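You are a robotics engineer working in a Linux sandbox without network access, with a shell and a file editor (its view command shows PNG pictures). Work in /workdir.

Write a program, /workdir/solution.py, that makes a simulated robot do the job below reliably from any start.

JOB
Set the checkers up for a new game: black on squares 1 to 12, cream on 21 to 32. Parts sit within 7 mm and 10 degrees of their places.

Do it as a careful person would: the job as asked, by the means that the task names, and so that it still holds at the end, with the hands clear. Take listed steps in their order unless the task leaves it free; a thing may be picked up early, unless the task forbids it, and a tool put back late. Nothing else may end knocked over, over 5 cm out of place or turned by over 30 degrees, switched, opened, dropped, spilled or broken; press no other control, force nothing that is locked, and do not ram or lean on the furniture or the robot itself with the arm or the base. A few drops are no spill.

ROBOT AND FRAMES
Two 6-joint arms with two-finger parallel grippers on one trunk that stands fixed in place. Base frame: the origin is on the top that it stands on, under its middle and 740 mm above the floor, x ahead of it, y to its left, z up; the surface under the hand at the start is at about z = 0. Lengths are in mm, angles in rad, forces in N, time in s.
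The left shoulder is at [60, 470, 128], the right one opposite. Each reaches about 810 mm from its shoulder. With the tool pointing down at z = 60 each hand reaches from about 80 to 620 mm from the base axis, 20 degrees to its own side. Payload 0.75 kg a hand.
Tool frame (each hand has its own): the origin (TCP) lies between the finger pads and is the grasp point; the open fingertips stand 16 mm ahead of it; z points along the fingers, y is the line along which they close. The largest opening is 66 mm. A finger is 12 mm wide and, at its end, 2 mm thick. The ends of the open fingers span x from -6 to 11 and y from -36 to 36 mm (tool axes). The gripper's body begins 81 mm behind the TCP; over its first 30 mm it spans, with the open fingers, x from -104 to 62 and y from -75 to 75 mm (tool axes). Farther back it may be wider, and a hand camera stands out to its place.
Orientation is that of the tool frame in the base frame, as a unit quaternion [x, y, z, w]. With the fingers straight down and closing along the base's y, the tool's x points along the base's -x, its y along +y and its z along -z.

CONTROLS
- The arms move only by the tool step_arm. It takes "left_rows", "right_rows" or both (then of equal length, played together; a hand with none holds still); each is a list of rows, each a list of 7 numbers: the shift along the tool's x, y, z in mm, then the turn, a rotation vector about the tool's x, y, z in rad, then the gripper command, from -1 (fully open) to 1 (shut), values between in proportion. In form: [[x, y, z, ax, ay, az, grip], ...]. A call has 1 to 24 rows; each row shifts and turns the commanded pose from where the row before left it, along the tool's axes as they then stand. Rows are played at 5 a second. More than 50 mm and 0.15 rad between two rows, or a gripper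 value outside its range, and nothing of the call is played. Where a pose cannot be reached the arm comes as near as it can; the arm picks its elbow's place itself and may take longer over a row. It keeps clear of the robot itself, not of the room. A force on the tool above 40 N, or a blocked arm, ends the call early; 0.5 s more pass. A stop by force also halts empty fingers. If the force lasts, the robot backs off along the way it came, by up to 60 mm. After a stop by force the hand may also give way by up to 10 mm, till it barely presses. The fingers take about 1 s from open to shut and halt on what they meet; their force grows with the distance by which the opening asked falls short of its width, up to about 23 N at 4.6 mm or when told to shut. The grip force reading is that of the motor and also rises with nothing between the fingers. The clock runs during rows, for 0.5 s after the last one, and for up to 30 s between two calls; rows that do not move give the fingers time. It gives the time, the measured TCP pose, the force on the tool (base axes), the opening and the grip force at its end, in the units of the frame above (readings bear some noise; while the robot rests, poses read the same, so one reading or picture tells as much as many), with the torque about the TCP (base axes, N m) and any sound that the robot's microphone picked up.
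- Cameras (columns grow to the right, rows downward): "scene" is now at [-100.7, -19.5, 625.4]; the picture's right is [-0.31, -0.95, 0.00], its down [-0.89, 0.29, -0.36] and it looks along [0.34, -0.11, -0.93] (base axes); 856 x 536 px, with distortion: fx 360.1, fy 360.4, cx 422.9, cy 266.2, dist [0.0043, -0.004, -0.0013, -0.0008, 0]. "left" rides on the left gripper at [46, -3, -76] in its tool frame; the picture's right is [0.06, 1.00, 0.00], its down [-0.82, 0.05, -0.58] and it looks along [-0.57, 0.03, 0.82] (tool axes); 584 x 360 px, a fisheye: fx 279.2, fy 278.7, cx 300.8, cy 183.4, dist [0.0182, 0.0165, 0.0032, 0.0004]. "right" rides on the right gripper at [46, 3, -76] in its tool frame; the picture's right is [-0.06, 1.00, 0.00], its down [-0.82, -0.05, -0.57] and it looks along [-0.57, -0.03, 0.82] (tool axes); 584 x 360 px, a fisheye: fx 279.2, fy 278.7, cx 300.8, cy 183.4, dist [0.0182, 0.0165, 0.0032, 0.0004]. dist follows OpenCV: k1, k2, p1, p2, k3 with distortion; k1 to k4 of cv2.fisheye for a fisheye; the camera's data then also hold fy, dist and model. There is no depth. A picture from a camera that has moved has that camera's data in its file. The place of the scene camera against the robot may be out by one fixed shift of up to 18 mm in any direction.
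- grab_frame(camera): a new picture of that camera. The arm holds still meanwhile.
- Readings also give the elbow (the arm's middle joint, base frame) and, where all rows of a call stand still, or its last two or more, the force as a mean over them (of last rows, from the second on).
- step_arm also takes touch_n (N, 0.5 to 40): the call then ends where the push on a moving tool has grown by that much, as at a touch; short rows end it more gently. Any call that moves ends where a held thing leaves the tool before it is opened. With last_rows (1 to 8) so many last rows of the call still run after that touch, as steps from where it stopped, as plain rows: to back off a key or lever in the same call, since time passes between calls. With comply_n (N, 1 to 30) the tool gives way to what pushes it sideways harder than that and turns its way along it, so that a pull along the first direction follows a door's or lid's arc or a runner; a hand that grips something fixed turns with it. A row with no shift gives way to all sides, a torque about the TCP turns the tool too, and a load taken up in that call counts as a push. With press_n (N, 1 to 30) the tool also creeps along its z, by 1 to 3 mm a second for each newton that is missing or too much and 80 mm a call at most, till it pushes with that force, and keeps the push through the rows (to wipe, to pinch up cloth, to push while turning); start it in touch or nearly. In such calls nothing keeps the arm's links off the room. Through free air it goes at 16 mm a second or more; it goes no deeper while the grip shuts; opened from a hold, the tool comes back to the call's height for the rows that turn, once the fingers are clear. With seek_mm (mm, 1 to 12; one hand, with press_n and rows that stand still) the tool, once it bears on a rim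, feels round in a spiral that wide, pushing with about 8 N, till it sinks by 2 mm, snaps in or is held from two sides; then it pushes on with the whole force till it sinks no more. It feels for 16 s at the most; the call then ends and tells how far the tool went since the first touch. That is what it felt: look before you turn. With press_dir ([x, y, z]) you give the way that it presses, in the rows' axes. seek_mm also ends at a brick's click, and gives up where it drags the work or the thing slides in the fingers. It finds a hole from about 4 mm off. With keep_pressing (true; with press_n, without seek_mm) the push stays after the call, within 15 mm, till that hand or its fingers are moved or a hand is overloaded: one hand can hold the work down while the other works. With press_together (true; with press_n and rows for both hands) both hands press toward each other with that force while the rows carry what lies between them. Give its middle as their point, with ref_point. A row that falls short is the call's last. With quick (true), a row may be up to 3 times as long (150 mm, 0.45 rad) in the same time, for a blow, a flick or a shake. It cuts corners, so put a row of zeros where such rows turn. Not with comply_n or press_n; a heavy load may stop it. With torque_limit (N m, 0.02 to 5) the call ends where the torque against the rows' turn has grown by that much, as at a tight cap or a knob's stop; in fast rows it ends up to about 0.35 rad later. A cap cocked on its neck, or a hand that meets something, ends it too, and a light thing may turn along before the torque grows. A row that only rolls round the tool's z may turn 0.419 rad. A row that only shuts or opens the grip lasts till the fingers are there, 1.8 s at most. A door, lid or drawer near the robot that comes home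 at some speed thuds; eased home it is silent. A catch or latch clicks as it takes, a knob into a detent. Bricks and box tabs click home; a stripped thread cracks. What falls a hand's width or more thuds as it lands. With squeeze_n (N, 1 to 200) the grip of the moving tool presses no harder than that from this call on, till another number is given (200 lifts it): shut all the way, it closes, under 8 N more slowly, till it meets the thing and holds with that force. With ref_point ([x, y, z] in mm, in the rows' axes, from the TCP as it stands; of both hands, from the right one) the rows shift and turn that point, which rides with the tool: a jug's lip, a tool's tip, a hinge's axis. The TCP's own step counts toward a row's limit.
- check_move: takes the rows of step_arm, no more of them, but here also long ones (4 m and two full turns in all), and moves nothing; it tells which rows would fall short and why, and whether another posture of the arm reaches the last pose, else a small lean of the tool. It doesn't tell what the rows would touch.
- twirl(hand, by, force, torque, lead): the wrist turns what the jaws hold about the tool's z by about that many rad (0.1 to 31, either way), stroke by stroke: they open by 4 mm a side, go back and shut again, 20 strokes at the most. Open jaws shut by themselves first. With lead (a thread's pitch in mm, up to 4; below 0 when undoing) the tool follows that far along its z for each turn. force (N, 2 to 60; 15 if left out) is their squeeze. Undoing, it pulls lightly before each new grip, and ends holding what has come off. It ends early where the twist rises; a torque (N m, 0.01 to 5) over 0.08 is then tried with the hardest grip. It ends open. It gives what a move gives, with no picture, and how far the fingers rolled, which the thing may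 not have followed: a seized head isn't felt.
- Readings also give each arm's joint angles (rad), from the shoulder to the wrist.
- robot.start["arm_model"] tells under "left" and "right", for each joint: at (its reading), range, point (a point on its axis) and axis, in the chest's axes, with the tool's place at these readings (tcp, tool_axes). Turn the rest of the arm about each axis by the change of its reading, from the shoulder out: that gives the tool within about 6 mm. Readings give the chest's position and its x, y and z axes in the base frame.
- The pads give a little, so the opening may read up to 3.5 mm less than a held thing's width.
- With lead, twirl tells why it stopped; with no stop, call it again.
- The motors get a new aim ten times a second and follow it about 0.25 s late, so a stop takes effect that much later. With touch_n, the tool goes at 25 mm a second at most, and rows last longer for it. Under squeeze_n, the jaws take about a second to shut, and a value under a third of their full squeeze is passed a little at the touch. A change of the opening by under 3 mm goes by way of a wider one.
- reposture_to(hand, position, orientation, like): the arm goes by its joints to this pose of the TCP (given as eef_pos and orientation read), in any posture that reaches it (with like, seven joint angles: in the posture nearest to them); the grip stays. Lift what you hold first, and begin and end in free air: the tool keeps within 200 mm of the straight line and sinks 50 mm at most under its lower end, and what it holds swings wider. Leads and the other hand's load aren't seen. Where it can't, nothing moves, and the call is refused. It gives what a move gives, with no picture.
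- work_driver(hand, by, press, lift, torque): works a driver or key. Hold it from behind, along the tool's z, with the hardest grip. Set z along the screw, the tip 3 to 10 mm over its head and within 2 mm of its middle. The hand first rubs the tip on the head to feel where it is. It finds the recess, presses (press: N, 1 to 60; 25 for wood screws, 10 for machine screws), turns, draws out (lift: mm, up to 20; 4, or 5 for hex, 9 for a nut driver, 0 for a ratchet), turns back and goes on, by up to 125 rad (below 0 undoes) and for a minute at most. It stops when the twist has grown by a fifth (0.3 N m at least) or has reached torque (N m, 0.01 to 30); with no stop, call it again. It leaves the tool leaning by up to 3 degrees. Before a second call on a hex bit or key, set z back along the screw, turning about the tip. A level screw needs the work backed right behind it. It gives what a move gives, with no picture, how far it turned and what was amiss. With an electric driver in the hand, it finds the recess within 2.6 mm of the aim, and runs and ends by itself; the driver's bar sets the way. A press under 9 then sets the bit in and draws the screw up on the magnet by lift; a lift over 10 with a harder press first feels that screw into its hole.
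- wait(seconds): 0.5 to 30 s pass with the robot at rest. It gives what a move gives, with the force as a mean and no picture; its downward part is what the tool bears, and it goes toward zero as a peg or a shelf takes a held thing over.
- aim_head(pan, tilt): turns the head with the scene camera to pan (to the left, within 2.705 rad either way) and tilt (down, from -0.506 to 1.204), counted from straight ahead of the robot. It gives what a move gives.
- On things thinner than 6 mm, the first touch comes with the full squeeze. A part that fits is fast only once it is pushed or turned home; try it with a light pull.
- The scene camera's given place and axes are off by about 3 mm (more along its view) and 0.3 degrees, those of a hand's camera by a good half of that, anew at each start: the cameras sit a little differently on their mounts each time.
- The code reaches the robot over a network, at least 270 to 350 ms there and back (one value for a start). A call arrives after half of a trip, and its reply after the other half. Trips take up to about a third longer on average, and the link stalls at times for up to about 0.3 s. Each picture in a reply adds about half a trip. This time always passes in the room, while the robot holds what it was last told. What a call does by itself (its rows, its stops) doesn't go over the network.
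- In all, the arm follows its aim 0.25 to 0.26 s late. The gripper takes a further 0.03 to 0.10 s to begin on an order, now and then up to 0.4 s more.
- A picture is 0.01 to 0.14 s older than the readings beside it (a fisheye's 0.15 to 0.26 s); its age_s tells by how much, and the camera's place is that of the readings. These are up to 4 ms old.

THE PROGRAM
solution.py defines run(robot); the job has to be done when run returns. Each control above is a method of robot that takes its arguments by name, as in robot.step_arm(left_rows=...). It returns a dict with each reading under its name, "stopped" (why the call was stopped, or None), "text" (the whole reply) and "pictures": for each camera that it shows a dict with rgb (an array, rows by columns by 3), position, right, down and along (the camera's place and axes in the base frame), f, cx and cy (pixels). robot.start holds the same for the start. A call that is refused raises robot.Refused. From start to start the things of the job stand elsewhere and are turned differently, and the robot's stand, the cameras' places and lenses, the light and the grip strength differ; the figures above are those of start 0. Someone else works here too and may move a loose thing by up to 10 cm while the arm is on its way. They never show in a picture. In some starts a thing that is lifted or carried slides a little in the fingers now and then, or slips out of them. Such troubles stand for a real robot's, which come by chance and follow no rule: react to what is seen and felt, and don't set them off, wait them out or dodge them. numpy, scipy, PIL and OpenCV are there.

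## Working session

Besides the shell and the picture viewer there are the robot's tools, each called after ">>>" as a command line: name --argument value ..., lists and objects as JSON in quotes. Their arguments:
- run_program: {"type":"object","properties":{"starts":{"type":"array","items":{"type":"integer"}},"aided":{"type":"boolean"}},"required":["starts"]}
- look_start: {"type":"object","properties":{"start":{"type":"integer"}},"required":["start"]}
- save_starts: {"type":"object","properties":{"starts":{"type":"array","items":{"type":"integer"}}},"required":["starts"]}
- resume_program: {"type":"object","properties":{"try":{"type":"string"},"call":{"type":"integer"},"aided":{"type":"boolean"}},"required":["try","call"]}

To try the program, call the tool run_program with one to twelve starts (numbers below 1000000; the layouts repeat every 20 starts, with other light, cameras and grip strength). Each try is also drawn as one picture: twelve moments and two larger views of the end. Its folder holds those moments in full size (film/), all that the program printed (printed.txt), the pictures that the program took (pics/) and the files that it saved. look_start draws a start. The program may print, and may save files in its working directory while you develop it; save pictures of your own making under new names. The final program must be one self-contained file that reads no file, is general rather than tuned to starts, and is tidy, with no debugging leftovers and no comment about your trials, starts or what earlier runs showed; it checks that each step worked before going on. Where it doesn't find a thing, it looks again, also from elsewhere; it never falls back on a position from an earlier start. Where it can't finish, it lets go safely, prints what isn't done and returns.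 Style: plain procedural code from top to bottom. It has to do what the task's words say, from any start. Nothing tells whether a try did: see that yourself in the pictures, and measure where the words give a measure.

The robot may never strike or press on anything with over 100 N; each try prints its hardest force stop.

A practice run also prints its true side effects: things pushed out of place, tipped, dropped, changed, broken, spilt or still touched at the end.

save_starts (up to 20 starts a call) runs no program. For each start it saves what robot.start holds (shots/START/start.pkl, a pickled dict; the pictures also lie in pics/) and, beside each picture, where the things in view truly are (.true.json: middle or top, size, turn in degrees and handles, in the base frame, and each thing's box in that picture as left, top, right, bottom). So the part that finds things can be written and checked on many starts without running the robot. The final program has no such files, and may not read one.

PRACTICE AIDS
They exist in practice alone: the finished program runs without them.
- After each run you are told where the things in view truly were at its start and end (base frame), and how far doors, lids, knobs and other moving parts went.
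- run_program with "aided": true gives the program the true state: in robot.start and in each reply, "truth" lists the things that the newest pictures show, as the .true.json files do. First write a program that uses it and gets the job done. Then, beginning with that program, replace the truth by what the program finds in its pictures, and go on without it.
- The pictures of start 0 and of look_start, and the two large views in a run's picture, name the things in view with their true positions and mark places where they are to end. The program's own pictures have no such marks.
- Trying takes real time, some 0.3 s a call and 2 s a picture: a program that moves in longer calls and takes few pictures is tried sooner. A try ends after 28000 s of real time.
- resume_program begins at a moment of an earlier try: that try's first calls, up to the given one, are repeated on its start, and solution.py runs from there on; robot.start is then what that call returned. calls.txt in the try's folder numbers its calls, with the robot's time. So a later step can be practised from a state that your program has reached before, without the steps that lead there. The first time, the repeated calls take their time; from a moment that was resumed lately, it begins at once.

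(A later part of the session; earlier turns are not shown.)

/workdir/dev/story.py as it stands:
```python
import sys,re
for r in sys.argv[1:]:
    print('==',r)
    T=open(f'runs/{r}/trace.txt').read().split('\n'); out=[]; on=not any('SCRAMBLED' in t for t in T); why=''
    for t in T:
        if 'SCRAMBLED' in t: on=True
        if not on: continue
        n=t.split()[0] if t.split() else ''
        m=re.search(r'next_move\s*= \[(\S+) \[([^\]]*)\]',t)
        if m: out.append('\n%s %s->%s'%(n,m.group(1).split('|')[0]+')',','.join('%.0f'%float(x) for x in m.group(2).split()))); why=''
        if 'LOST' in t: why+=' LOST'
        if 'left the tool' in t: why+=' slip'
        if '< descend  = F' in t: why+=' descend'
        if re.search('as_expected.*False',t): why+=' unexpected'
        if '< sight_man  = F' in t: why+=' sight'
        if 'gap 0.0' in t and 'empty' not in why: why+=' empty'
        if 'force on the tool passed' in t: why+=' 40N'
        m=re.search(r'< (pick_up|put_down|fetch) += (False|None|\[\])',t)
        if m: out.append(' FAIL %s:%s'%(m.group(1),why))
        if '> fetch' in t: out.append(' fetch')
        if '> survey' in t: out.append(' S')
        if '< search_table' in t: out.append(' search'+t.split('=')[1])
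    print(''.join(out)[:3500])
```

>>> run_program --starts '[3,5,10,56]'

```text
start 3: the program ran to its end; ended at 1064 s after 770 calls; force stops 0; side effects: none; picture: runs/036_start3/film.png
truly, at the start (base frame, mm): checker middle [351.0, -262.0, 21.0], turned 4.0 degrees; checker middle [351.0, -206.0, 21.0], turned -68.0 degrees; checker middle [351.0, -151.0, 21.0], turned -33.0 degrees; checker middle [351.0, -95.0, 21.0], turned -170.0 degrees; checker middle [323.0, -179.0, 21.0], turned -28.0 degrees; checker middle [323.0, -123.0, 21.0], turned 18.0 degrees; checker middle [324.0, -68.0, 21.0], turned 91.0 degrees; checker middle [156.0, -234.0, 21.0], turned 104.0 degrees; checker middle [157.0, -179.0, 21.0], turned -132.0 degrees; checker middle [158.0, -123.0, 21.0], turned -86.0 degrees; checker middle [158.0, -68.0, 21.0], turned -5.0 degrees; checker middle [184.0, -262.0, 21.0], turned -61.0 degrees; checker middle [184.0, -151.0, 21.0], turned -107.0 degrees; checker middle [212.0, -179.0, 21.0], turned -17.0 degrees; checker middle [214.0, -68.0, 21.0], turned -79.0 degrees; checker middle [270.0, -234.0, 21.0], turned -128.0 degrees
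truly, at the end (base frame, mm): checker middle [356.0, -287.0, 21.0], turned 4.0 degrees; checker middle [356.0, -232.0, 21.0], turned -68.0 degrees; checker middle [356.0, -176.0, 21.0], turned -33.0 degrees; checker middle [356.0, -121.0, 21.0], turned -170.0 degrees; checker middle [328.0, -204.0, 21.0], turned -28.0 degrees; checker middle [328.0, -149.0, 21.0], turned 18.0 degrees; checker middle [329.0, -93.0, 21.0], turned 91.0 degrees; checker middle [161.0, -260.0, 21.0], turned 104.0 degrees; checker middle [162.0, -204.0, 21.0], turned -132.0 degrees; checker middle [163.0, -149.0, 21.0], turned -85.0 degrees; checker middle [163.0, -93.0, 21.0], turned -5.0 degrees; checker middle [189.0, -287.0, 21.0], turned -61.0 degrees; checker middle [189.0, -177.0, 21.0], turned -107.0 degrees; checker middle [217.0, -204.0, 21.0], turned -17.0 degrees; checker middle [219.0, -93.0, 21.0], turned -79.0 degrees; checker middle [300.0, -290.0, 21.0], turned -37.0 degrees
The checkers are set up.
calls 770 surveys 12 picks 16 fails 2 cpu 123

start 5: the program ran to its end; ended at 1216 s after 875 calls; force stops 0; side effects: none; picture: runs/036_start5/film.png
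truly, at the start (base frame, mm): checker middle [351.0, -262.0, 21.0], turned 4.0 degrees; checker middle [351.0, -206.0, 21.0], turned -68.0 degrees; checker middle [352.0, -151.0, 21.0], turned -33.0 degrees; checker middle [351.0, -95.0, 21.0], turned -170.0 degrees; checker middle [323.0, -178.0, 21.0], turned -28.0 degrees; checker middle [323.0, -123.0, 21.0], turned 18.0 degrees; checker middle [324.0, -68.0, 21.0], turned 91.0 degrees; checker middle [156.0, -234.0, 21.0], turned 104.0 degrees; checker middle [157.0, -178.0, 21.0], turned -132.0 degrees; checker middle [158.0, -123.0, 21.0], turned -86.0 degrees; checker middle [158.0, -68.0, 21.0], turned -5.0 degrees; checker middle [184.0, -262.0, 21.0], turned -61.0 degrees; checker middle [184.0, -151.0, 21.0], turned -107.0 degrees; checker middle [212.0, -178.0, 21.0], turned -17.0 degrees; checker middle [214.0, -68.0, 21.0], turned -79.0 degrees; checker middle [270.0, -234.0, 21.0], turned -128.0 degrees
truly, at the end (base frame, mm): checker middle [340.0, -271.0, 21.0], turned 6.0 degrees; checker middle [339.0, -216.0, 21.0], turned -66.0 degrees; checker middle [338.0, -160.0, 21.0], turned -31.0 degrees; checker middle [336.0, -105.0, 21.0], turned -168.0 degrees; checker middle [310.0, -189.0, 21.0], turned -26.0 degrees; checker middle [308.0, -133.0, 21.0], turned 20.0 degrees; checker middle [307.0, -78.0, 21.0], turned 93.0 degrees; checker middle [145.0, -249.0, 21.0], turned 106.0 degrees; checker middle [144.0, -194.0, 21.0], turned -130.0 degrees; checker middle [143.0, -138.0, 21.0], turned -84.0 degrees; checker middle [141.0, -83.0, 21.0], turned -4.0 degrees; checker middle [173.0, -276.0, 21.0], turned -60.0 degrees; checker middle [170.0, -165.0, 21.0], turned -105.0 degrees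; checker middle [199.0, -192.0, 21.0], turned -15.0 degrees; checker middle [198.0, -81.0, 21.0], turned -77.0 degrees; checker middle [284.0, -275.0, 21.0], turned -36.0 degrees
The checkers are set up.
calls 875 surveys 15 picks 20 fails 7 cpu 157

start 10: the program ran to its end; ended at 743 s after 557 calls; force stops 0; side effects: none; picture: runs/036_start10/film.png
truly, at the start (base frame, mm): checker middle [351.0, -262.0, 21.0], turned 4.0 degrees; checker middle [351.0, -206.0, 21.0], turned -68.0 degrees; checker middle [351.0, -151.0, 21.0], turned -33.0 degrees; checker middle [351.0, -95.0, 21.0], turned -170.0 degrees; checker middle [323.0, -179.0, 21.0], turned -28.0 degrees; checker middle [323.0, -123.0, 21.0], turned 18.0 degrees; checker middle [324.0, -68.0, 21.0], turned 91.0 degrees; checker middle [156.0, -234.0, 21.0], turned 104.0 degrees; checker middle [157.0, -179.0, 21.0], turned -132.0 degrees; checker middle [158.0, -123.0, 21.0], turned -86.0 degrees; checker middle [158.0, -68.0, 21.0], turned -5.0 degrees; checker middle [184.0, -262.0, 21.0], turned -61.0 degrees; checker middle [184.0, -151.0, 21.0], turned -107.0 degrees; checker middle [212.0, -179.0, 21.0], turned -17.0 degrees; checker middle [214.0, -68.0, 21.0], turned -79.0 degrees; checker middle [270.0, -234.0, 21.0], turned -128.0 degrees
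truly, at the end (base frame, mm): checker middle [350.0, -269.0, 21.0], turned 3.0 degrees; checker middle [352.0, -213.0, 21.0], turned -69.0 degrees; checker middle [354.0, -158.0, 21.0], turned -34.0 degrees; checker middle [355.0, -103.0, 21.0], turned -172.0 degrees; checker middle [325.0, -185.0, 21.0], turned -29.0 degrees; checker middle [326.0, -129.0, 21.0], turned 16.0 degrees; checker middle [329.0, -74.0, 21.0], turned 90.0 degrees; checker middle [156.0, -235.0, 21.0], turned 102.0 degrees; checker middle [159.0, -180.0, 21.0], turned -133.0 degrees; checker middle [161.0, -125.0, 21.0], turned -87.0 degrees; checker middle [163.0, -69.0, 21.0], turned -7.0 degrees; checker middle [183.0, -264.0, 21.0], turned -63.0 degrees; checker middle [186.0, -153.0, 21.0], turned -108.0 degrees; checker middle [214.0, -182.0, 21.0], turned -18.0 degrees; checker middle [219.0, -71.0, 21.0], turned -81.0 degrees; checker middle [294.0, -270.0, 21.0], turned -35.0 degrees
The checkers are set up.
calls 557 surveys 7 picks 13 fails 0 cpu 64

start 56: the program ran to its end; ended at 668 s after 479 calls; force stops 0; side effects: none; picture: runs/036_start56/film.png
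truly, at the start (base frame, mm): checker middle [451.0, -262.0, 21.0], turned 4.0 degrees; checker middle [451.0, -206.0, 21.0], turned -68.0 degrees; checker middle [451.0, -151.0, 21.0], turned -33.0 degrees; checker middle [451.0, -96.0, 21.0], turned -170.0 degrees; checker middle [423.0, -179.0, 21.0], turned -28.0 degrees; checker middle [423.0, -123.0, 21.0], turned 18.0 degrees; checker middle [424.0, -68.0, 21.0], turned 91.0 degrees; checker middle [256.0, -234.0, 21.0], turned 104.0 degrees; checker middle [257.0, -179.0, 21.0], turned -132.0 degrees; checker middle [258.0, -123.0, 21.0], turned -86.0 degrees; checker middle [258.0, -68.0, 21.0], turned -5.0 degrees; checker middle [284.0, -262.0, 21.0], turned -61.0 degrees; checker middle [284.0, -151.0, 21.0], turned -107.0 degrees; checker middle [312.0, -179.0, 21.0], turned -17.0 degrees; checker middle [314.0, -68.0, 21.0], turned -79.0 degrees; checker middle [370.0, -234.0, 21.0], turned -128.0 degrees
truly, at the end (base frame, mm): checker middle [450.0, -269.0, 21.0], turned 5.0 degrees; checker middle [450.0, -213.0, 21.0], turned -67.0 degrees; checker middle [450.0, -158.0, 21.0], turned -32.0 degrees; checker middle [449.0, -103.0, 21.0], turned -170.0 degrees; checker middle [422.0, -186.0, 21.0], turned -27.0 degrees; checker middle [422.0, -130.0, 21.0], turned 18.0 degrees; checker middle [422.0, -75.0, 21.0], turned 92.0 degrees; checker middle [255.0, -242.0, 21.0], turned 104.0 degrees; checker middle [256.0, -187.0, 21.0], turned -131.0 degrees; checker middle [256.0, -131.0, 21.0], turned -85.0 degrees; checker middle [256.0, -76.0, 21.0], turned -5.0 degrees; checker middle [283.0, -269.0, 21.0], turned -61.0 degrees; checker middle [282.0, -159.0, 21.0], turned -106.0 degrees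; checker middle [311.0, -186.0, 21.0], turned -16.0 degrees; checker middle [312.0, -75.0, 21.0], turned -79.0 degrees; checker middle [394.0, -272.0, 21.0], turned -38.0 degrees
Not done: square 26 lacks its cream man.
calls 479 surveys 6 picks 11 fails 0 cpu 61
```

```bash
cd /workdir; python dev/story.py 036_start5 036_start56 036_start3 | uniq | awk '{k=$1" "$2; if (k!=p || NF>2) print; p=k}' | cut -c1-140; grep -E "find_men \[ *0\. +0\. -18" runs/036_start56/trace.txt | cut -c1-200; grep -E "search_table" runs/036_start56/trace.txt | cut -c1-200
```

```text
== 036_start5
 S
135 b(13.0,41.2,0)->42,14,0
166 b(16.0,-66.8,0)->42,-97,0
196 b(15.6,99.7,0)->42,69,0 FAIL put_down: slip empty S
240 X(-46.8,56.0,0)->-50,170,-18
270 c(-11.4,72.2,0)->-42,42,0
301 c(-8.8,-6.6,0)->-69,-42,0
332 b(12.9,-13.8,0)->69,-69,0
364 c(42.9,-38.7,0)->-42,-69,0
393 b(12.7,100.4,0)->42,-42,0
423 c(15.1,-132.4,-18)->-69,69,0 S
449 c(16.9,-133.4,-18)->-69,69,0
449 c(16.9,-133.4,-18)->-69,69,0 FAIL pick_up: sight S
477 c(67.5,255.3,-18)->-69,69,0
477 c(67.5,255.3,-18)->-69,69,0 fetch
540 c(48.7,169.9,-18)->-69,69,0 S
564 c(48.4,169.8,-18)->-69,69,0
596 b(-47.8,168.1,-18)->42,69,0 S
620 b(-47.9,168.3,-18)->42,69,0
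620 b(-47.9,168.3,-18)->42,69,0 FAIL pick_up: S
657 b(94.7,-94.3,6)->97,-97,0
657 b(94.7,-94.3,6)->97,-97,0 FAIL pick_up: empty S
696 b(-47.9,168.1,-18)->42,69,0
696 b(-47.9,168.1,-18)->42,69,0 FAIL pick_up: S
733 b(-47.9,168.1,-18)->42,69,0
733 b(-47.9,168.1,-18)->42,69,0 FAIL pick_up: S
771 b(-47.7,168.0,-18)->42,69,0
771 b(-47.7,168.0,-18)->42,69,0 FAIL pick_up: S search [b(-162.1,120.5,-18|0.44,0.39)]
813 b(-162.1,120.5,-18)->42,69,0 S
== 036_start56
 S
136 X(-40.4,-68.3,0)->-100,-170,-18
166 b(44.1,-16.5,0)->42,14,0
197 b(15.9,-66.6,0)->42,-97,0
227 b(15.4,100.1,0)->42,69,0
258 c(-11.3,72.2,0)->-42,42,0
289 b(13.0,-13.5,0)->69,-69,0
322 c(42.9,-38.7,0)->-42,-69,0
355 b(12.8,40.8,0)->42,-42,0
386 c(110.8,-140.1,-18)->-69,-42,0 S search [c(-153.5,94.8,-18|0.48,0.35)]
414 c(-153.5,94.8,-18)->-69,69,0 S search []
== 036_start3
 S
140 X(7.5,12.4,0)->0,170,-18
170 b(12.9,41.1,0)->42,14,0
201 b(15.9,-66.7,0)->42,-97,0
230 b(15.6,99.6,0)->42,69,0
260 c(-11.4,72.1,0)->-42,42,0
290 b(12.9,-13.7,0)->69,-69,0
322 c(42.7,-38.7,0)->-42,-69,0
351 b(-8.4,-38.6,0)->42,-42,0
382 c(162.9,-124.0,-18)->-69,-42,0 S
406 b(42.9,64.5,0)->42,69,0
436 c(162.6,-127.3,-18)->-69,-42,0 S
460 b(94.9,17.4,6)->97,14,0
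460 b(94.9,17.4,6)->97,14,0 FAIL pick_up: empty S
500 c(164.6,-122.9,-18)->-69,-42,0
500 c(164.6,-122.9,-18)->-69,-42,0 FAIL pick_up: sight S
534 c(223.6,-174.8,-18)->-69,-42,0
534 c(223.6,-174.8,-18)->-69,-42,0 S search [b(1.8,270.6,-18|0.49,0.34) c(162.8,217.9,-18|0.45,0.05)]
597 c(162.8,217.9,-18)->-69,69,0 fetch
648 c(49.3,168.5,-18)->-69,69,0 S
672 c(51.3,169.4,-18)->-69,69,0
672 c(51.3,169.4,-18)->-69,69,0 S S
 29   find_men [  0.   0. -18.] = [b(-16.3,225.2,-18|0.58,0.28) c(111.8,-138.8,-18|0.31,0.15)]
 70   find_men [  0.   0. -18.] = [b(-16.8,224.7,-18|0.62,0.31) c(111.5,-140.0,-18|0.34,0.21)]
113   find_men [  0.   0. -18.] = [b(-17.2,224.7,-18|0.58,0.30) c(110.8,-139.3,-18|0.32,0.19)]
136   find_men [  0.   0. -18.] = [b(-17.4,224.9,-18|0.64,0.28) c(110.8,-140.1,-18|0.28,0.16)]
410   find_men [  0.   0. -18.] = [b(-98.1,-162.0,-18|0.87,0.33) b(-14.0,232.6,-18|0.58,0.30)]
472   find_men [  0.   0. -18.] = [b(-98.2,-161.9,-18|0.84,0.35) b(-13.7,232.3,-18|0.60,0.27)]
410 > search_table 
414 < search_table  = [c(-153.5,94.8,-18|0.48,0.35)]
472 > search_table 
476 < search_table  = []
```

View /workdir/runs/036_start56/film.png

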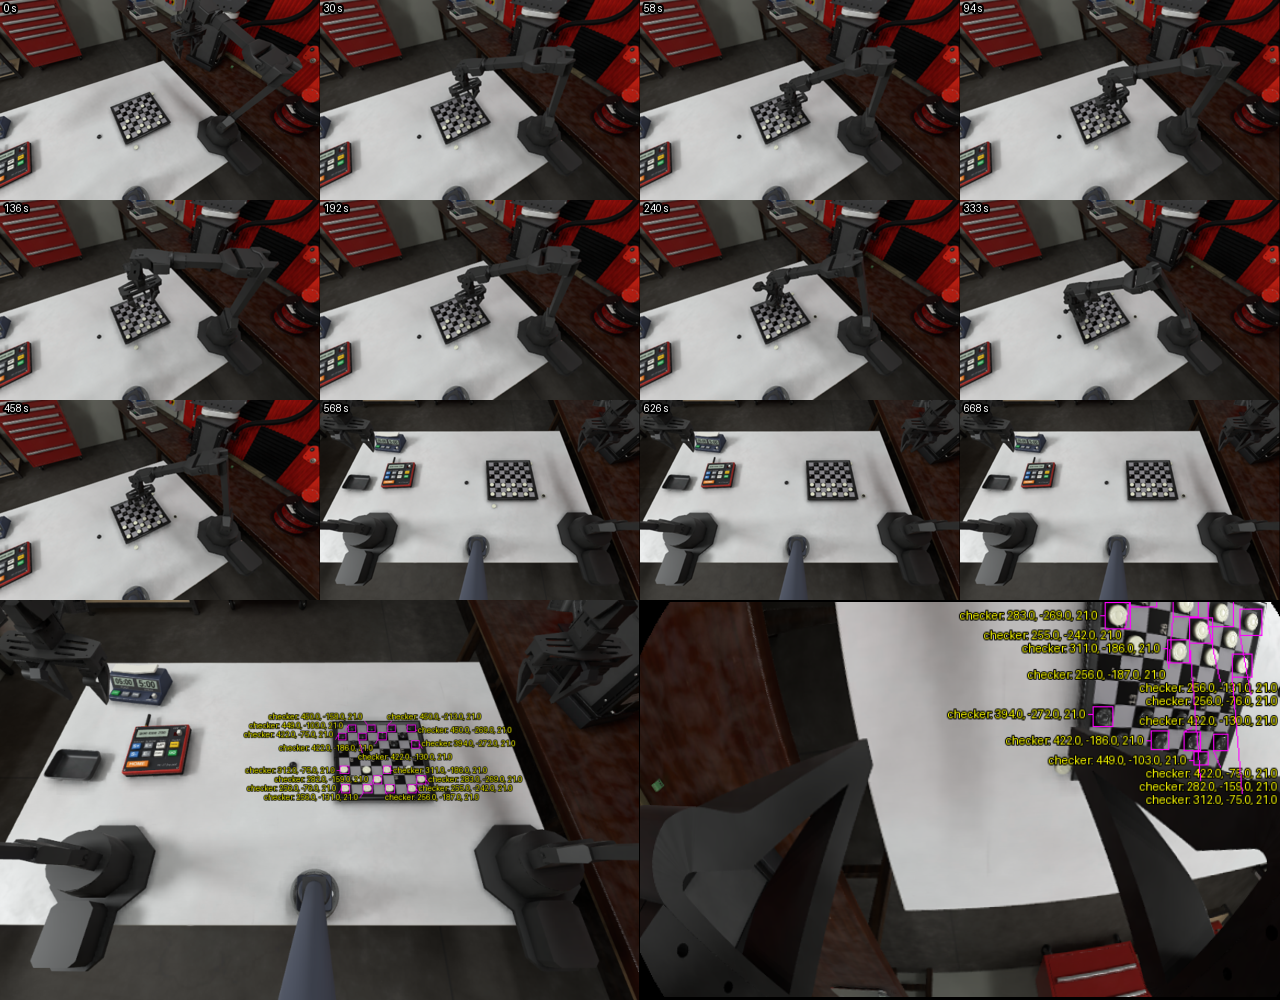

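```bash
cd /workdir; ls; ls dev; wc -l dev/main.py; sed -n 1,330p dev/main.py
```

```text
dev
pics
runs
shots
solution.py
start0
a_geom.py
b_men.py
data_0.pkl
data_10.pkl
data_14.pkl
data_16.pkl
data_18.pkl
data_3.pkl
data_5.pkl
data_8.pkl
debug.py
exp10.py
exp11.py
exp12.py
exp13.py
exp14.py
exp2.py
exp3.py
exp4.py
exp5.py
exp6.py
exp7.py
exp8.py
exp9.py
exp_base.py
exp_common.py
fails.py
kick.py
lv.py
main.py
main_v1.py
main_v2.py
main_v3.py
mont.py
odd.pkl
push.py
rel.py
relock.py
scramble.py
show.py
story.py
sum.py
t1.py
t10.py
t11.py
t12.py
t13.py
t14.py
t15.py
t16.py
t17.py
t18.py
t19.py
t2.py
t20.py
t21.py
t22.py
t23.py
t24.py
t25.py
t26.py
t27.py
t28.py
t29.py
t3.py
t30.py
t31.py
t32.py
t33.py
t34.py
t4.py
t5.py
t6.py
t7.py
t8.py
t9.py
vis0.py
960 dev/main.py
"""Set the checkers up for a new game: black on squares 1 to 12, cream on 21 to 32.

The head camera finds the board. From then on the board's own grid tells, in every hand
picture, where the fingers truly are; the arm's readings only bridge the way between pictures.
The men are moved one at a time, and after anything unexpected the whole board is looked over anew.
A man that does not lie face up is put aside on the table, and a spare takes its place.

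Board frame: origin in the middle of the playing surface, x from one player to the other, z up.
Pinch frame: the tool's axes, with the origin midway between the ends of the fingers.
Poses are 4 x 4 matrices, lengths are in mm.
"""
from types import SimpleNamespace

import cv2
import numpy as np
from scipy.optimize import least_squares
from scipy.spatial.transform import Rotation

SQUARE = 27.75
FIELD = 4 * SQUARE              # half the width of the playing field
BOARD = 125.0                   # half the width of the board with its rim
RIM = 2.0                       # height of the rim
TABLE = -18.0                   # height of the table
MAN_RADIUS = 10.5
MAN_HEIGHT = 5.5
HOMES = {"black": range(1, 13), "cream": range(21, 33)}
MIDDLE = range(13, 21)
AT_HOME = 4.5                   # a man farther than this from its square's middle is set anew
CLEAR = 0.33                    # rings that show more strongly than this leave no doubt of a man

PINCH = np.array([4.0, 0.0, 16.0])      # the pinch point in the tool frame
DOWN = np.diag([-1.0, 1.0, -1.0])       # the tool's axes with the fingers straight down
PAD = 5.0                       # half the width of a finger's end
FULL_GAP = 66.0
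WORK_GAP = 38.0
SQUEEZE = 4.0                   # in N; a light grip shifts the board least
TIP_HEIGHT = 2.8                # the fingers hold a man by its upper half and stay off the board
TRAVEL_HEIGHT = 32.0
ARM_RANGE = 578.0               # how far from its shoulder a hand works with the fingers down
MAX_CREEP = 30.0                # a board that has crept farther than this is drawn back
ATTEMPTS = 4                    # a place is given up after so many failures there


# ---------------------------------------------------------------- geometry

def frame(axes, origin):
    pose = np.eye(4)
    pose[:3, :3], pose[:3, 3] = axes, origin
    return pose


def transform(pose, points):
    return np.asarray(points) @ pose[:3, :3].T + pose[:3, 3]


def turn(yaw):
    return Rotation.from_euler("z", yaw).as_matrix()


def yaw_of(pose):
    return np.arctan2(pose[1, 0], pose[0, 0])


def apart(a, b):
    return np.linalg.norm(np.asarray(a)[..., :2] - np.asarray(b)[..., :2], axis=-1)


def extent(points):
    """How far out from the board's middle the points lie, along the board's axes."""
    return np.abs(np.asarray(points)[..., :2]).max(-1)


def on_table(place):
    return place[2] < TABLE / 2


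def square_centre(number, facing):
    """facing is 1 where squares 1 to 4 lie toward +x, else -1."""
    row, k = divmod(number - 1, 4)
    return facing * SQUARE * np.array([3.5 - row, 2 * k + row % 2 - 3.5, 0])


def patch(centre, z, reach, pitch):
    """A level square raster of points; rows run along x, columns along y."""
    n = int(np.ceil(reach / pitch))
    steps = pitch * np.arange(-n, n + 1)
    x, y = np.meshgrid(centre[0] + steps, centre[1] + steps, indexing="ij")
    return np.stack([x, y, np.full_like(x, z)], -1)


# ---------------------------------------------------------------- pictures

def camera_pose(picture):
    axes = np.array([picture["right"], picture["down"], picture["along"]], float).T
    return frame(Rotation.from_matrix(axes).as_matrix(), picture["position"])


def make_view(picture, pose, mount=None, gap=None):
    """A picture with its camera's pose; mount is a hand camera's pose in the pinch frame."""
    grey = picture["rgb"].mean(2, dtype=np.float32)
    return SimpleNamespace(picture=picture, grey=grey, pose=pose, mount=mount, gap=gap)


def sample(view, points):
    """The grey values at a raster of points, and which of the points are in plain sight."""
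    picture, k = view.picture, view.picture["dist"]
    rays = (points - view.pose[:3, 3]) @ view.pose[:3, :3]
    x, y = (rays[..., i] / np.maximum(rays[..., 2], 1e-3) for i in (0, 1))
    r2 = np.minimum(x * x + y * y, 4.0) + 1e-12
    if picture["model"] == "fisheye":
        t = np.arctan(np.sqrt(r2))
        scale = t * np.polyval([*k[::-1], 1], t * t) / np.sqrt(r2)
        u, v = x * scale, y * scale
    else:
        scale = np.polyval([k[4], k[1], k[0], 1], r2)
        u = x * scale + 2 * k[2] * x * y + k[3] * (r2 + 2 * x * x)
        v = y * scale + 2 * k[3] * x * y + k[2] * (r2 + 2 * y * y)
    u = (picture["f"] * u + picture["cx"]).astype(np.float32)
    v = (picture["fy"] * v + picture["cy"]).astype(np.float32)
    grey = np.maximum(cv2.remap(view.grey, u, v, cv2.INTER_CUBIC, borderMode=cv2.BORDER_REPLICATE), 0)
    seen = (r2 < 2.6) & (u > 1) & (v > 1) & (u < view.grey.shape[1] - 2) & (v < view.grey.shape[0] - 2)
    if view.mount is not None:
        seen &= ~behind_fingers(view, rays)
    return grey, seen


def behind_fingers(view, rays):
    """Which of a hand camera's rays meet the fingers, or a man that they hold."""
    rays = rays @ view.mount[:3, :3].T
    hit = view.mount[:3, 3] - rays * view.mount[2, 3] / np.maximum(rays[..., 2:], 1e-3)
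    ahead, beside = -hit[..., 0], np.abs(hit[..., 1]) - view.gap / 2
    inner_edge = np.maximum(ahead - PAD, 0) * (0.04 + 0.0064 * view.gap) - 1.5
    fingers = (ahead > 0.2 * beside - PAD - 3) & (beside > inner_edge)
    return fingers | ((view.gap < 2.4 * MAN_RADIUS) & (apart(hit, (0, 0)) < 1.5 * MAN_RADIUS))


def measure_mount(picture, mount):
    """A hand camera's true pose in the pinch frame, from the outlines of the wide open fingers.

    None unless both stand out against plain, bright ground.
    """
    view, corners = make_view(picture, mount), []
    for side in (1, -1):
        points = patch((0, side * FULL_GAP / 2), 0, 10, 0.1)[:, ::side]
        grey, _ = sample(view, points)
        dark, bright = np.percentile(grey, [10, 75])
        finger = grey < (dark + bright) / 2
        if bright < 1.6 * dark + 10 or finger[-1].any() or finger[:, 0].any():
            return None
        corner = max(np.flatnonzero(finger.any(1))[-1], 70)
        edge = points[0, finger[corner - 70:corner - 20].argmax(1), 1]
        if edge.std() > 0.3:
            return None
        corners.append([points[corner, 0, 0] - PAD, edge.mean(), 0])
    skew, spacing, _ = np.subtract(*corners)
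    if abs(skew) > 1 or abs(spacing - FULL_GAP) > 4:
        return None
    return frame(mount[:3, :3], (mount[:3, 3] - np.mean(corners, 0)) * FULL_GAP / spacing - [0, 0, 0.2])


# ---------------------------------------------------------------- finding the board

def search_grid(view, reach, yaws):
    """The pose, within reach of the origin, at which the 49 inner corners of the grid show best."""
    pitch = SQUARE / 12
    grey, seen = sample(view, patch((0, 0), 0, reach + 1.5 * FIELD, pitch))
    level = np.log(cv2.GaussianBlur(grey, (0, 0), 0.5) + 10)
    middle, n = len(level) // 2, int(reach / pitch)
    distance = apart(patch((0, 0), 0, n, 1), (0, 0)) * pitch
    best, found = -np.inf, None
    for yaw in yaws:
        warp = cv2.getRotationMatrix2D((middle, middle), -np.degrees(yaw), 1)
        image = cv2.warpAffine(level, warp, level.shape)
        valid = cv2.erode(cv2.warpAffine(seen.astype(np.float32), warp, level.shape), np.ones((5, 5)))[2:-2, 2:-2] > 0.9
        diagonals = (image[:-4, :-4], image[4:, 4:]), (image[:-4, 4:], image[4:, :-4])
        corner = [valid * (np.clip(4 * np.minimum(*light) - 2 * np.maximum(*light) - sum(dark), 0, 1) - 0.4)
                  for light, dark in (diagonals, diagonals[::-1])]
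        total = np.zeros(distance.shape, np.float32)
        for i in range(-3, 4):
            for j in range(-3, 4):
                row, col = middle - 2 - n + 12 * i, middle - 2 - n + 12 * j
                total += corner[(i + j) % 2][row:row + 2 * n + 1, col:col + 2 * n + 1]
        total = cv2.GaussianBlur(total, (0, 0), 1.2) - 0.6 * distance / reach
        i, j = np.unravel_index(total.argmax(), total.shape)
        if total[i, j] > best:
            best, found = total[i, j], frame(turn(yaw), turn(yaw) @ [(i - n) * pitch, (j - n) * pitch, 0])
    return found


def grid_edges():
    """Points on the edges between squares, with their normals from dark to light."""
    along = [(j + t) * SQUARE for j in range(-4, 4) for t in (0.15, 0.5, 0.85)]
    across = np.array([[i * SQUARE, a, 0] for i in range(-3, 4) for a in along])
    points = np.vstack([across, across[:, [1, 0, 2]]])
    normals = np.repeat(np.eye(3)[:2], len(across), 0)
    normals[np.floor((points + normals) / SQUARE).sum(1) % 2 == 1] *= -1
    return points, normals


def edges_in_sight(view):
    return sample(view, grid_edges()[0][None])[1].sum()


def fit_grid(view, stiffness):
    """Adjust the view's pose till the grid lies on the edges in the picture; count the edges that fit.

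    stiffness holds the camera's tilt to what was expected.
    """
    points, normals = grid_edges()
    expected = view.pose[2, :3].copy()
    for reach in (8, 5, 3, 1.5):
        pitch = max(reach / 10, 0.25)
        offsets = np.arange(-reach - 1.5, reach + 1.6, pitch)
        profile, seen = sample(view, points[:, None] + offsets[:, None] * normals[:, None])
        slope = cv2.GaussianBlur(np.gradient(profile, axis=1), (0, 0), sigmaX=0.7 / pitch, sigmaY=0.01)
        k = slope[:, 1:-1].argmax(1) + 1
        before, peak, after = (slope[np.arange(len(k)), k + d] for d in (-1, 0, 1))
        bend = np.minimum(before - 2 * peak + after, -1e-6)
        offset = offsets[k] + pitch * np.clip((before - after) / bend / 2, -1, 1)
        use = seen.all(1) & (np.abs(offset) < reach)
        if use.sum() < 12:
            return 0
        use &= peak >= 0.3 * np.percentile(peak[use], 70)
        rays = (points + offset[:, None] * normals - view.pose[:3, 3])[use] @ view.pose[:3, :3]

        def adjusted(x):
            return frame(Rotation.from_rotvec(x[3:] / 200).as_matrix() @ view.pose[:3, :3], view.pose[:3, 3] + x[:3])

        def misfit(x):
            pose = adjusted(x)
            ways = rays @ pose[:3, :3].T
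            hits = pose[:3, 3] - ways * pose[2, 3] / ways[:, 2:]
            off = ((hits - points[use]) * normals[use]).sum(1)
            return np.append(off / np.hypot(1, 4 * off / reach), stiffness * (pose[2, :3] - expected))

        fit = least_squares(misfit, np.zeros(6), max_nfev=30)
        view.pose = adjusted(fit.x)
    return (np.abs(fit.fun[:-3]) < 0.3).sum()


def lock_on(view, reach, max_yaw, stiffness):
    """Correct the view's pose by the grid, if that shows within reach and max_yaw degrees of its expected place."""
    expected = view.pose
    view.pose = np.linalg.inv(search_grid(view, reach, np.radians(np.arange(-max_yaw, max_yaw + 1, 2.5)))) @ view.pose
    fit_grid(view, stiffness)
    recount = search_grid(view, 2.2 * SQUARE, [0])
    view.pose[:3, 3] -= SQUARE * np.round(recount[:3, 3] / SQUARE)
    if fit_grid(view, stiffness) >= max(30, 0.35 * edges_in_sight(view)):
        return True
    view.pose = expected
    return False


def read_facing(views, men):
    """Which way round the board lies: each number is printed in the corner toward square 4."""
    votes = []
    for number in range(1, 33):
        centre = square_centre(number, 1)
        if all(apart(man.place, centre) > 2 * MAN_RADIUS for man in men):
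            for view in views:
                corners = [sample(view, patch(centre + side * np.array([8, 8, 0]), 0, 4, 0.5)) for side in (1, -1)]
                if all(seen.all() for _, seen in corners):
                    votes.append(corners[0][0].std() - corners[1][0].std())
    return 1 if np.sign(votes).sum() >= 0 else -1


# ---------------------------------------------------------------- finding the men

def arc_field(grey, pitch, faint):
    """The doubled direction of the edges and ridges in an image; of length 1 where they are not faint."""
    level = cv2.GaussianBlur(np.log(grey + 20), (0, 0), 0.35 / pitch)
    gx, gy = np.gradient(level, pitch)
    (gxx, gxy), gyy = np.gradient(gx, pitch), np.gradient(gy, pitch, axis=1)
    field = (gx + 1j * gy) ** 2 + 10 * (gxx - gyy + 2j * gxy) * (gxx + gyy)
    return field / (np.abs(field) + faint ** 2)


def sample_from_above(view, points, margin):
    """The grey values at a raster of points, and weights that favour those seen from straight above."""
    grey, seen = sample(view, points)
    sight = view.pose[:3, 3] - points
    steep = sight[..., 2] ** 2 / (sight ** 2).sum(-1)
    return grey, cv2.erode(seen.astype(np.float32), np.ones((margin, margin))) * steep ** 8


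def roundness(arcs, pitch, inner, outer):
    """For each point of a raster, how well the arcs between two radii run round it."""
    x, y, _ = patch((0, 0), 0, outer, pitch).transpose(2, 0, 1)
    band = (np.hypot(x, y) > inner) & (np.hypot(x, y) < outer)
    return sum(cv2.filter2D(part, -1, band * np.sin(n * np.arctan2(y, x)) / band.sum(), borderType=cv2.BORDER_CONSTANT)
               for n, part in zip((2, 4), arcs))


def find_rings(views, points, faint):
    """The men whose tops lie in a raster of points, told by their concentric rings; the clearest first.

    Only slanting arcs count, so the board's own edges do not. face tells how clearly the inner rings show:
    a man's underside is a plain dark disc.
    """
    pitch = apart(points[0, 0], points[0, 1])
    arcs, blend, total = 0, 0, 1e-9
    for view in views:
        grey, weight = sample_from_above(view, points, 5)
        field = arc_field(grey, pitch, faint)
        arcs = arcs + weight * np.array([field.imag, (field ** 2 / (np.abs(field) + 1e-6)).imag])
        blend, total = blend + weight * grey, total + weight
    rings, face = roundness(arcs / total, pitch, 3, MAN_RADIUS + 0.7), roundness(arcs / total, pitch, 2, 5.5)
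    blend, covered, men = blend / total, total > 1e-6, []
    while rings.max() > 0.23:
        distance = apart(points, points.reshape(-1, 3)[rings.argmax()])
        if covered[distance < MAN_RADIUS].mean() > 0.75:
            top = points[(distance < 3) & (rings > 0.8 * rings.max())].mean(0)
            ground = np.percentile(blend[covered & (distance < 30)] + 1, 85)
            shade = np.percentile(blend[covered & (distance < 8)], 30) / ground
            colour = "cream" if shade > (0.4 if on_table(top) else 0.65) else "black"
            men.append(SimpleNamespace(place=top - [0, 0, MAN_HEIGHT], colour=colour,
                                       strength=rings.max(), face=face[distance < 1].mean()))
        rings[distance < 1.3 * MAN_RADIUS] = 0
    return men


def find_men(views, place, reach=50):
    """The men that lie round a place and on its level, which is that of the board or of the table."""
    if on_table(place):
        men = find_rings(views, patch(place, place[2] + MAN_HEIGHT, reach, 0.8), 0.03)
        return [man for man in men if extent(man.place) > BOARD + MAN_RADIUS / 2]
    men = find_rings(views, patch(place, place[2] + MAN_HEIGHT, reach, 0.6), 0.08)
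    return [man for man in men if extent(man.place) < BOARD - 3]
```

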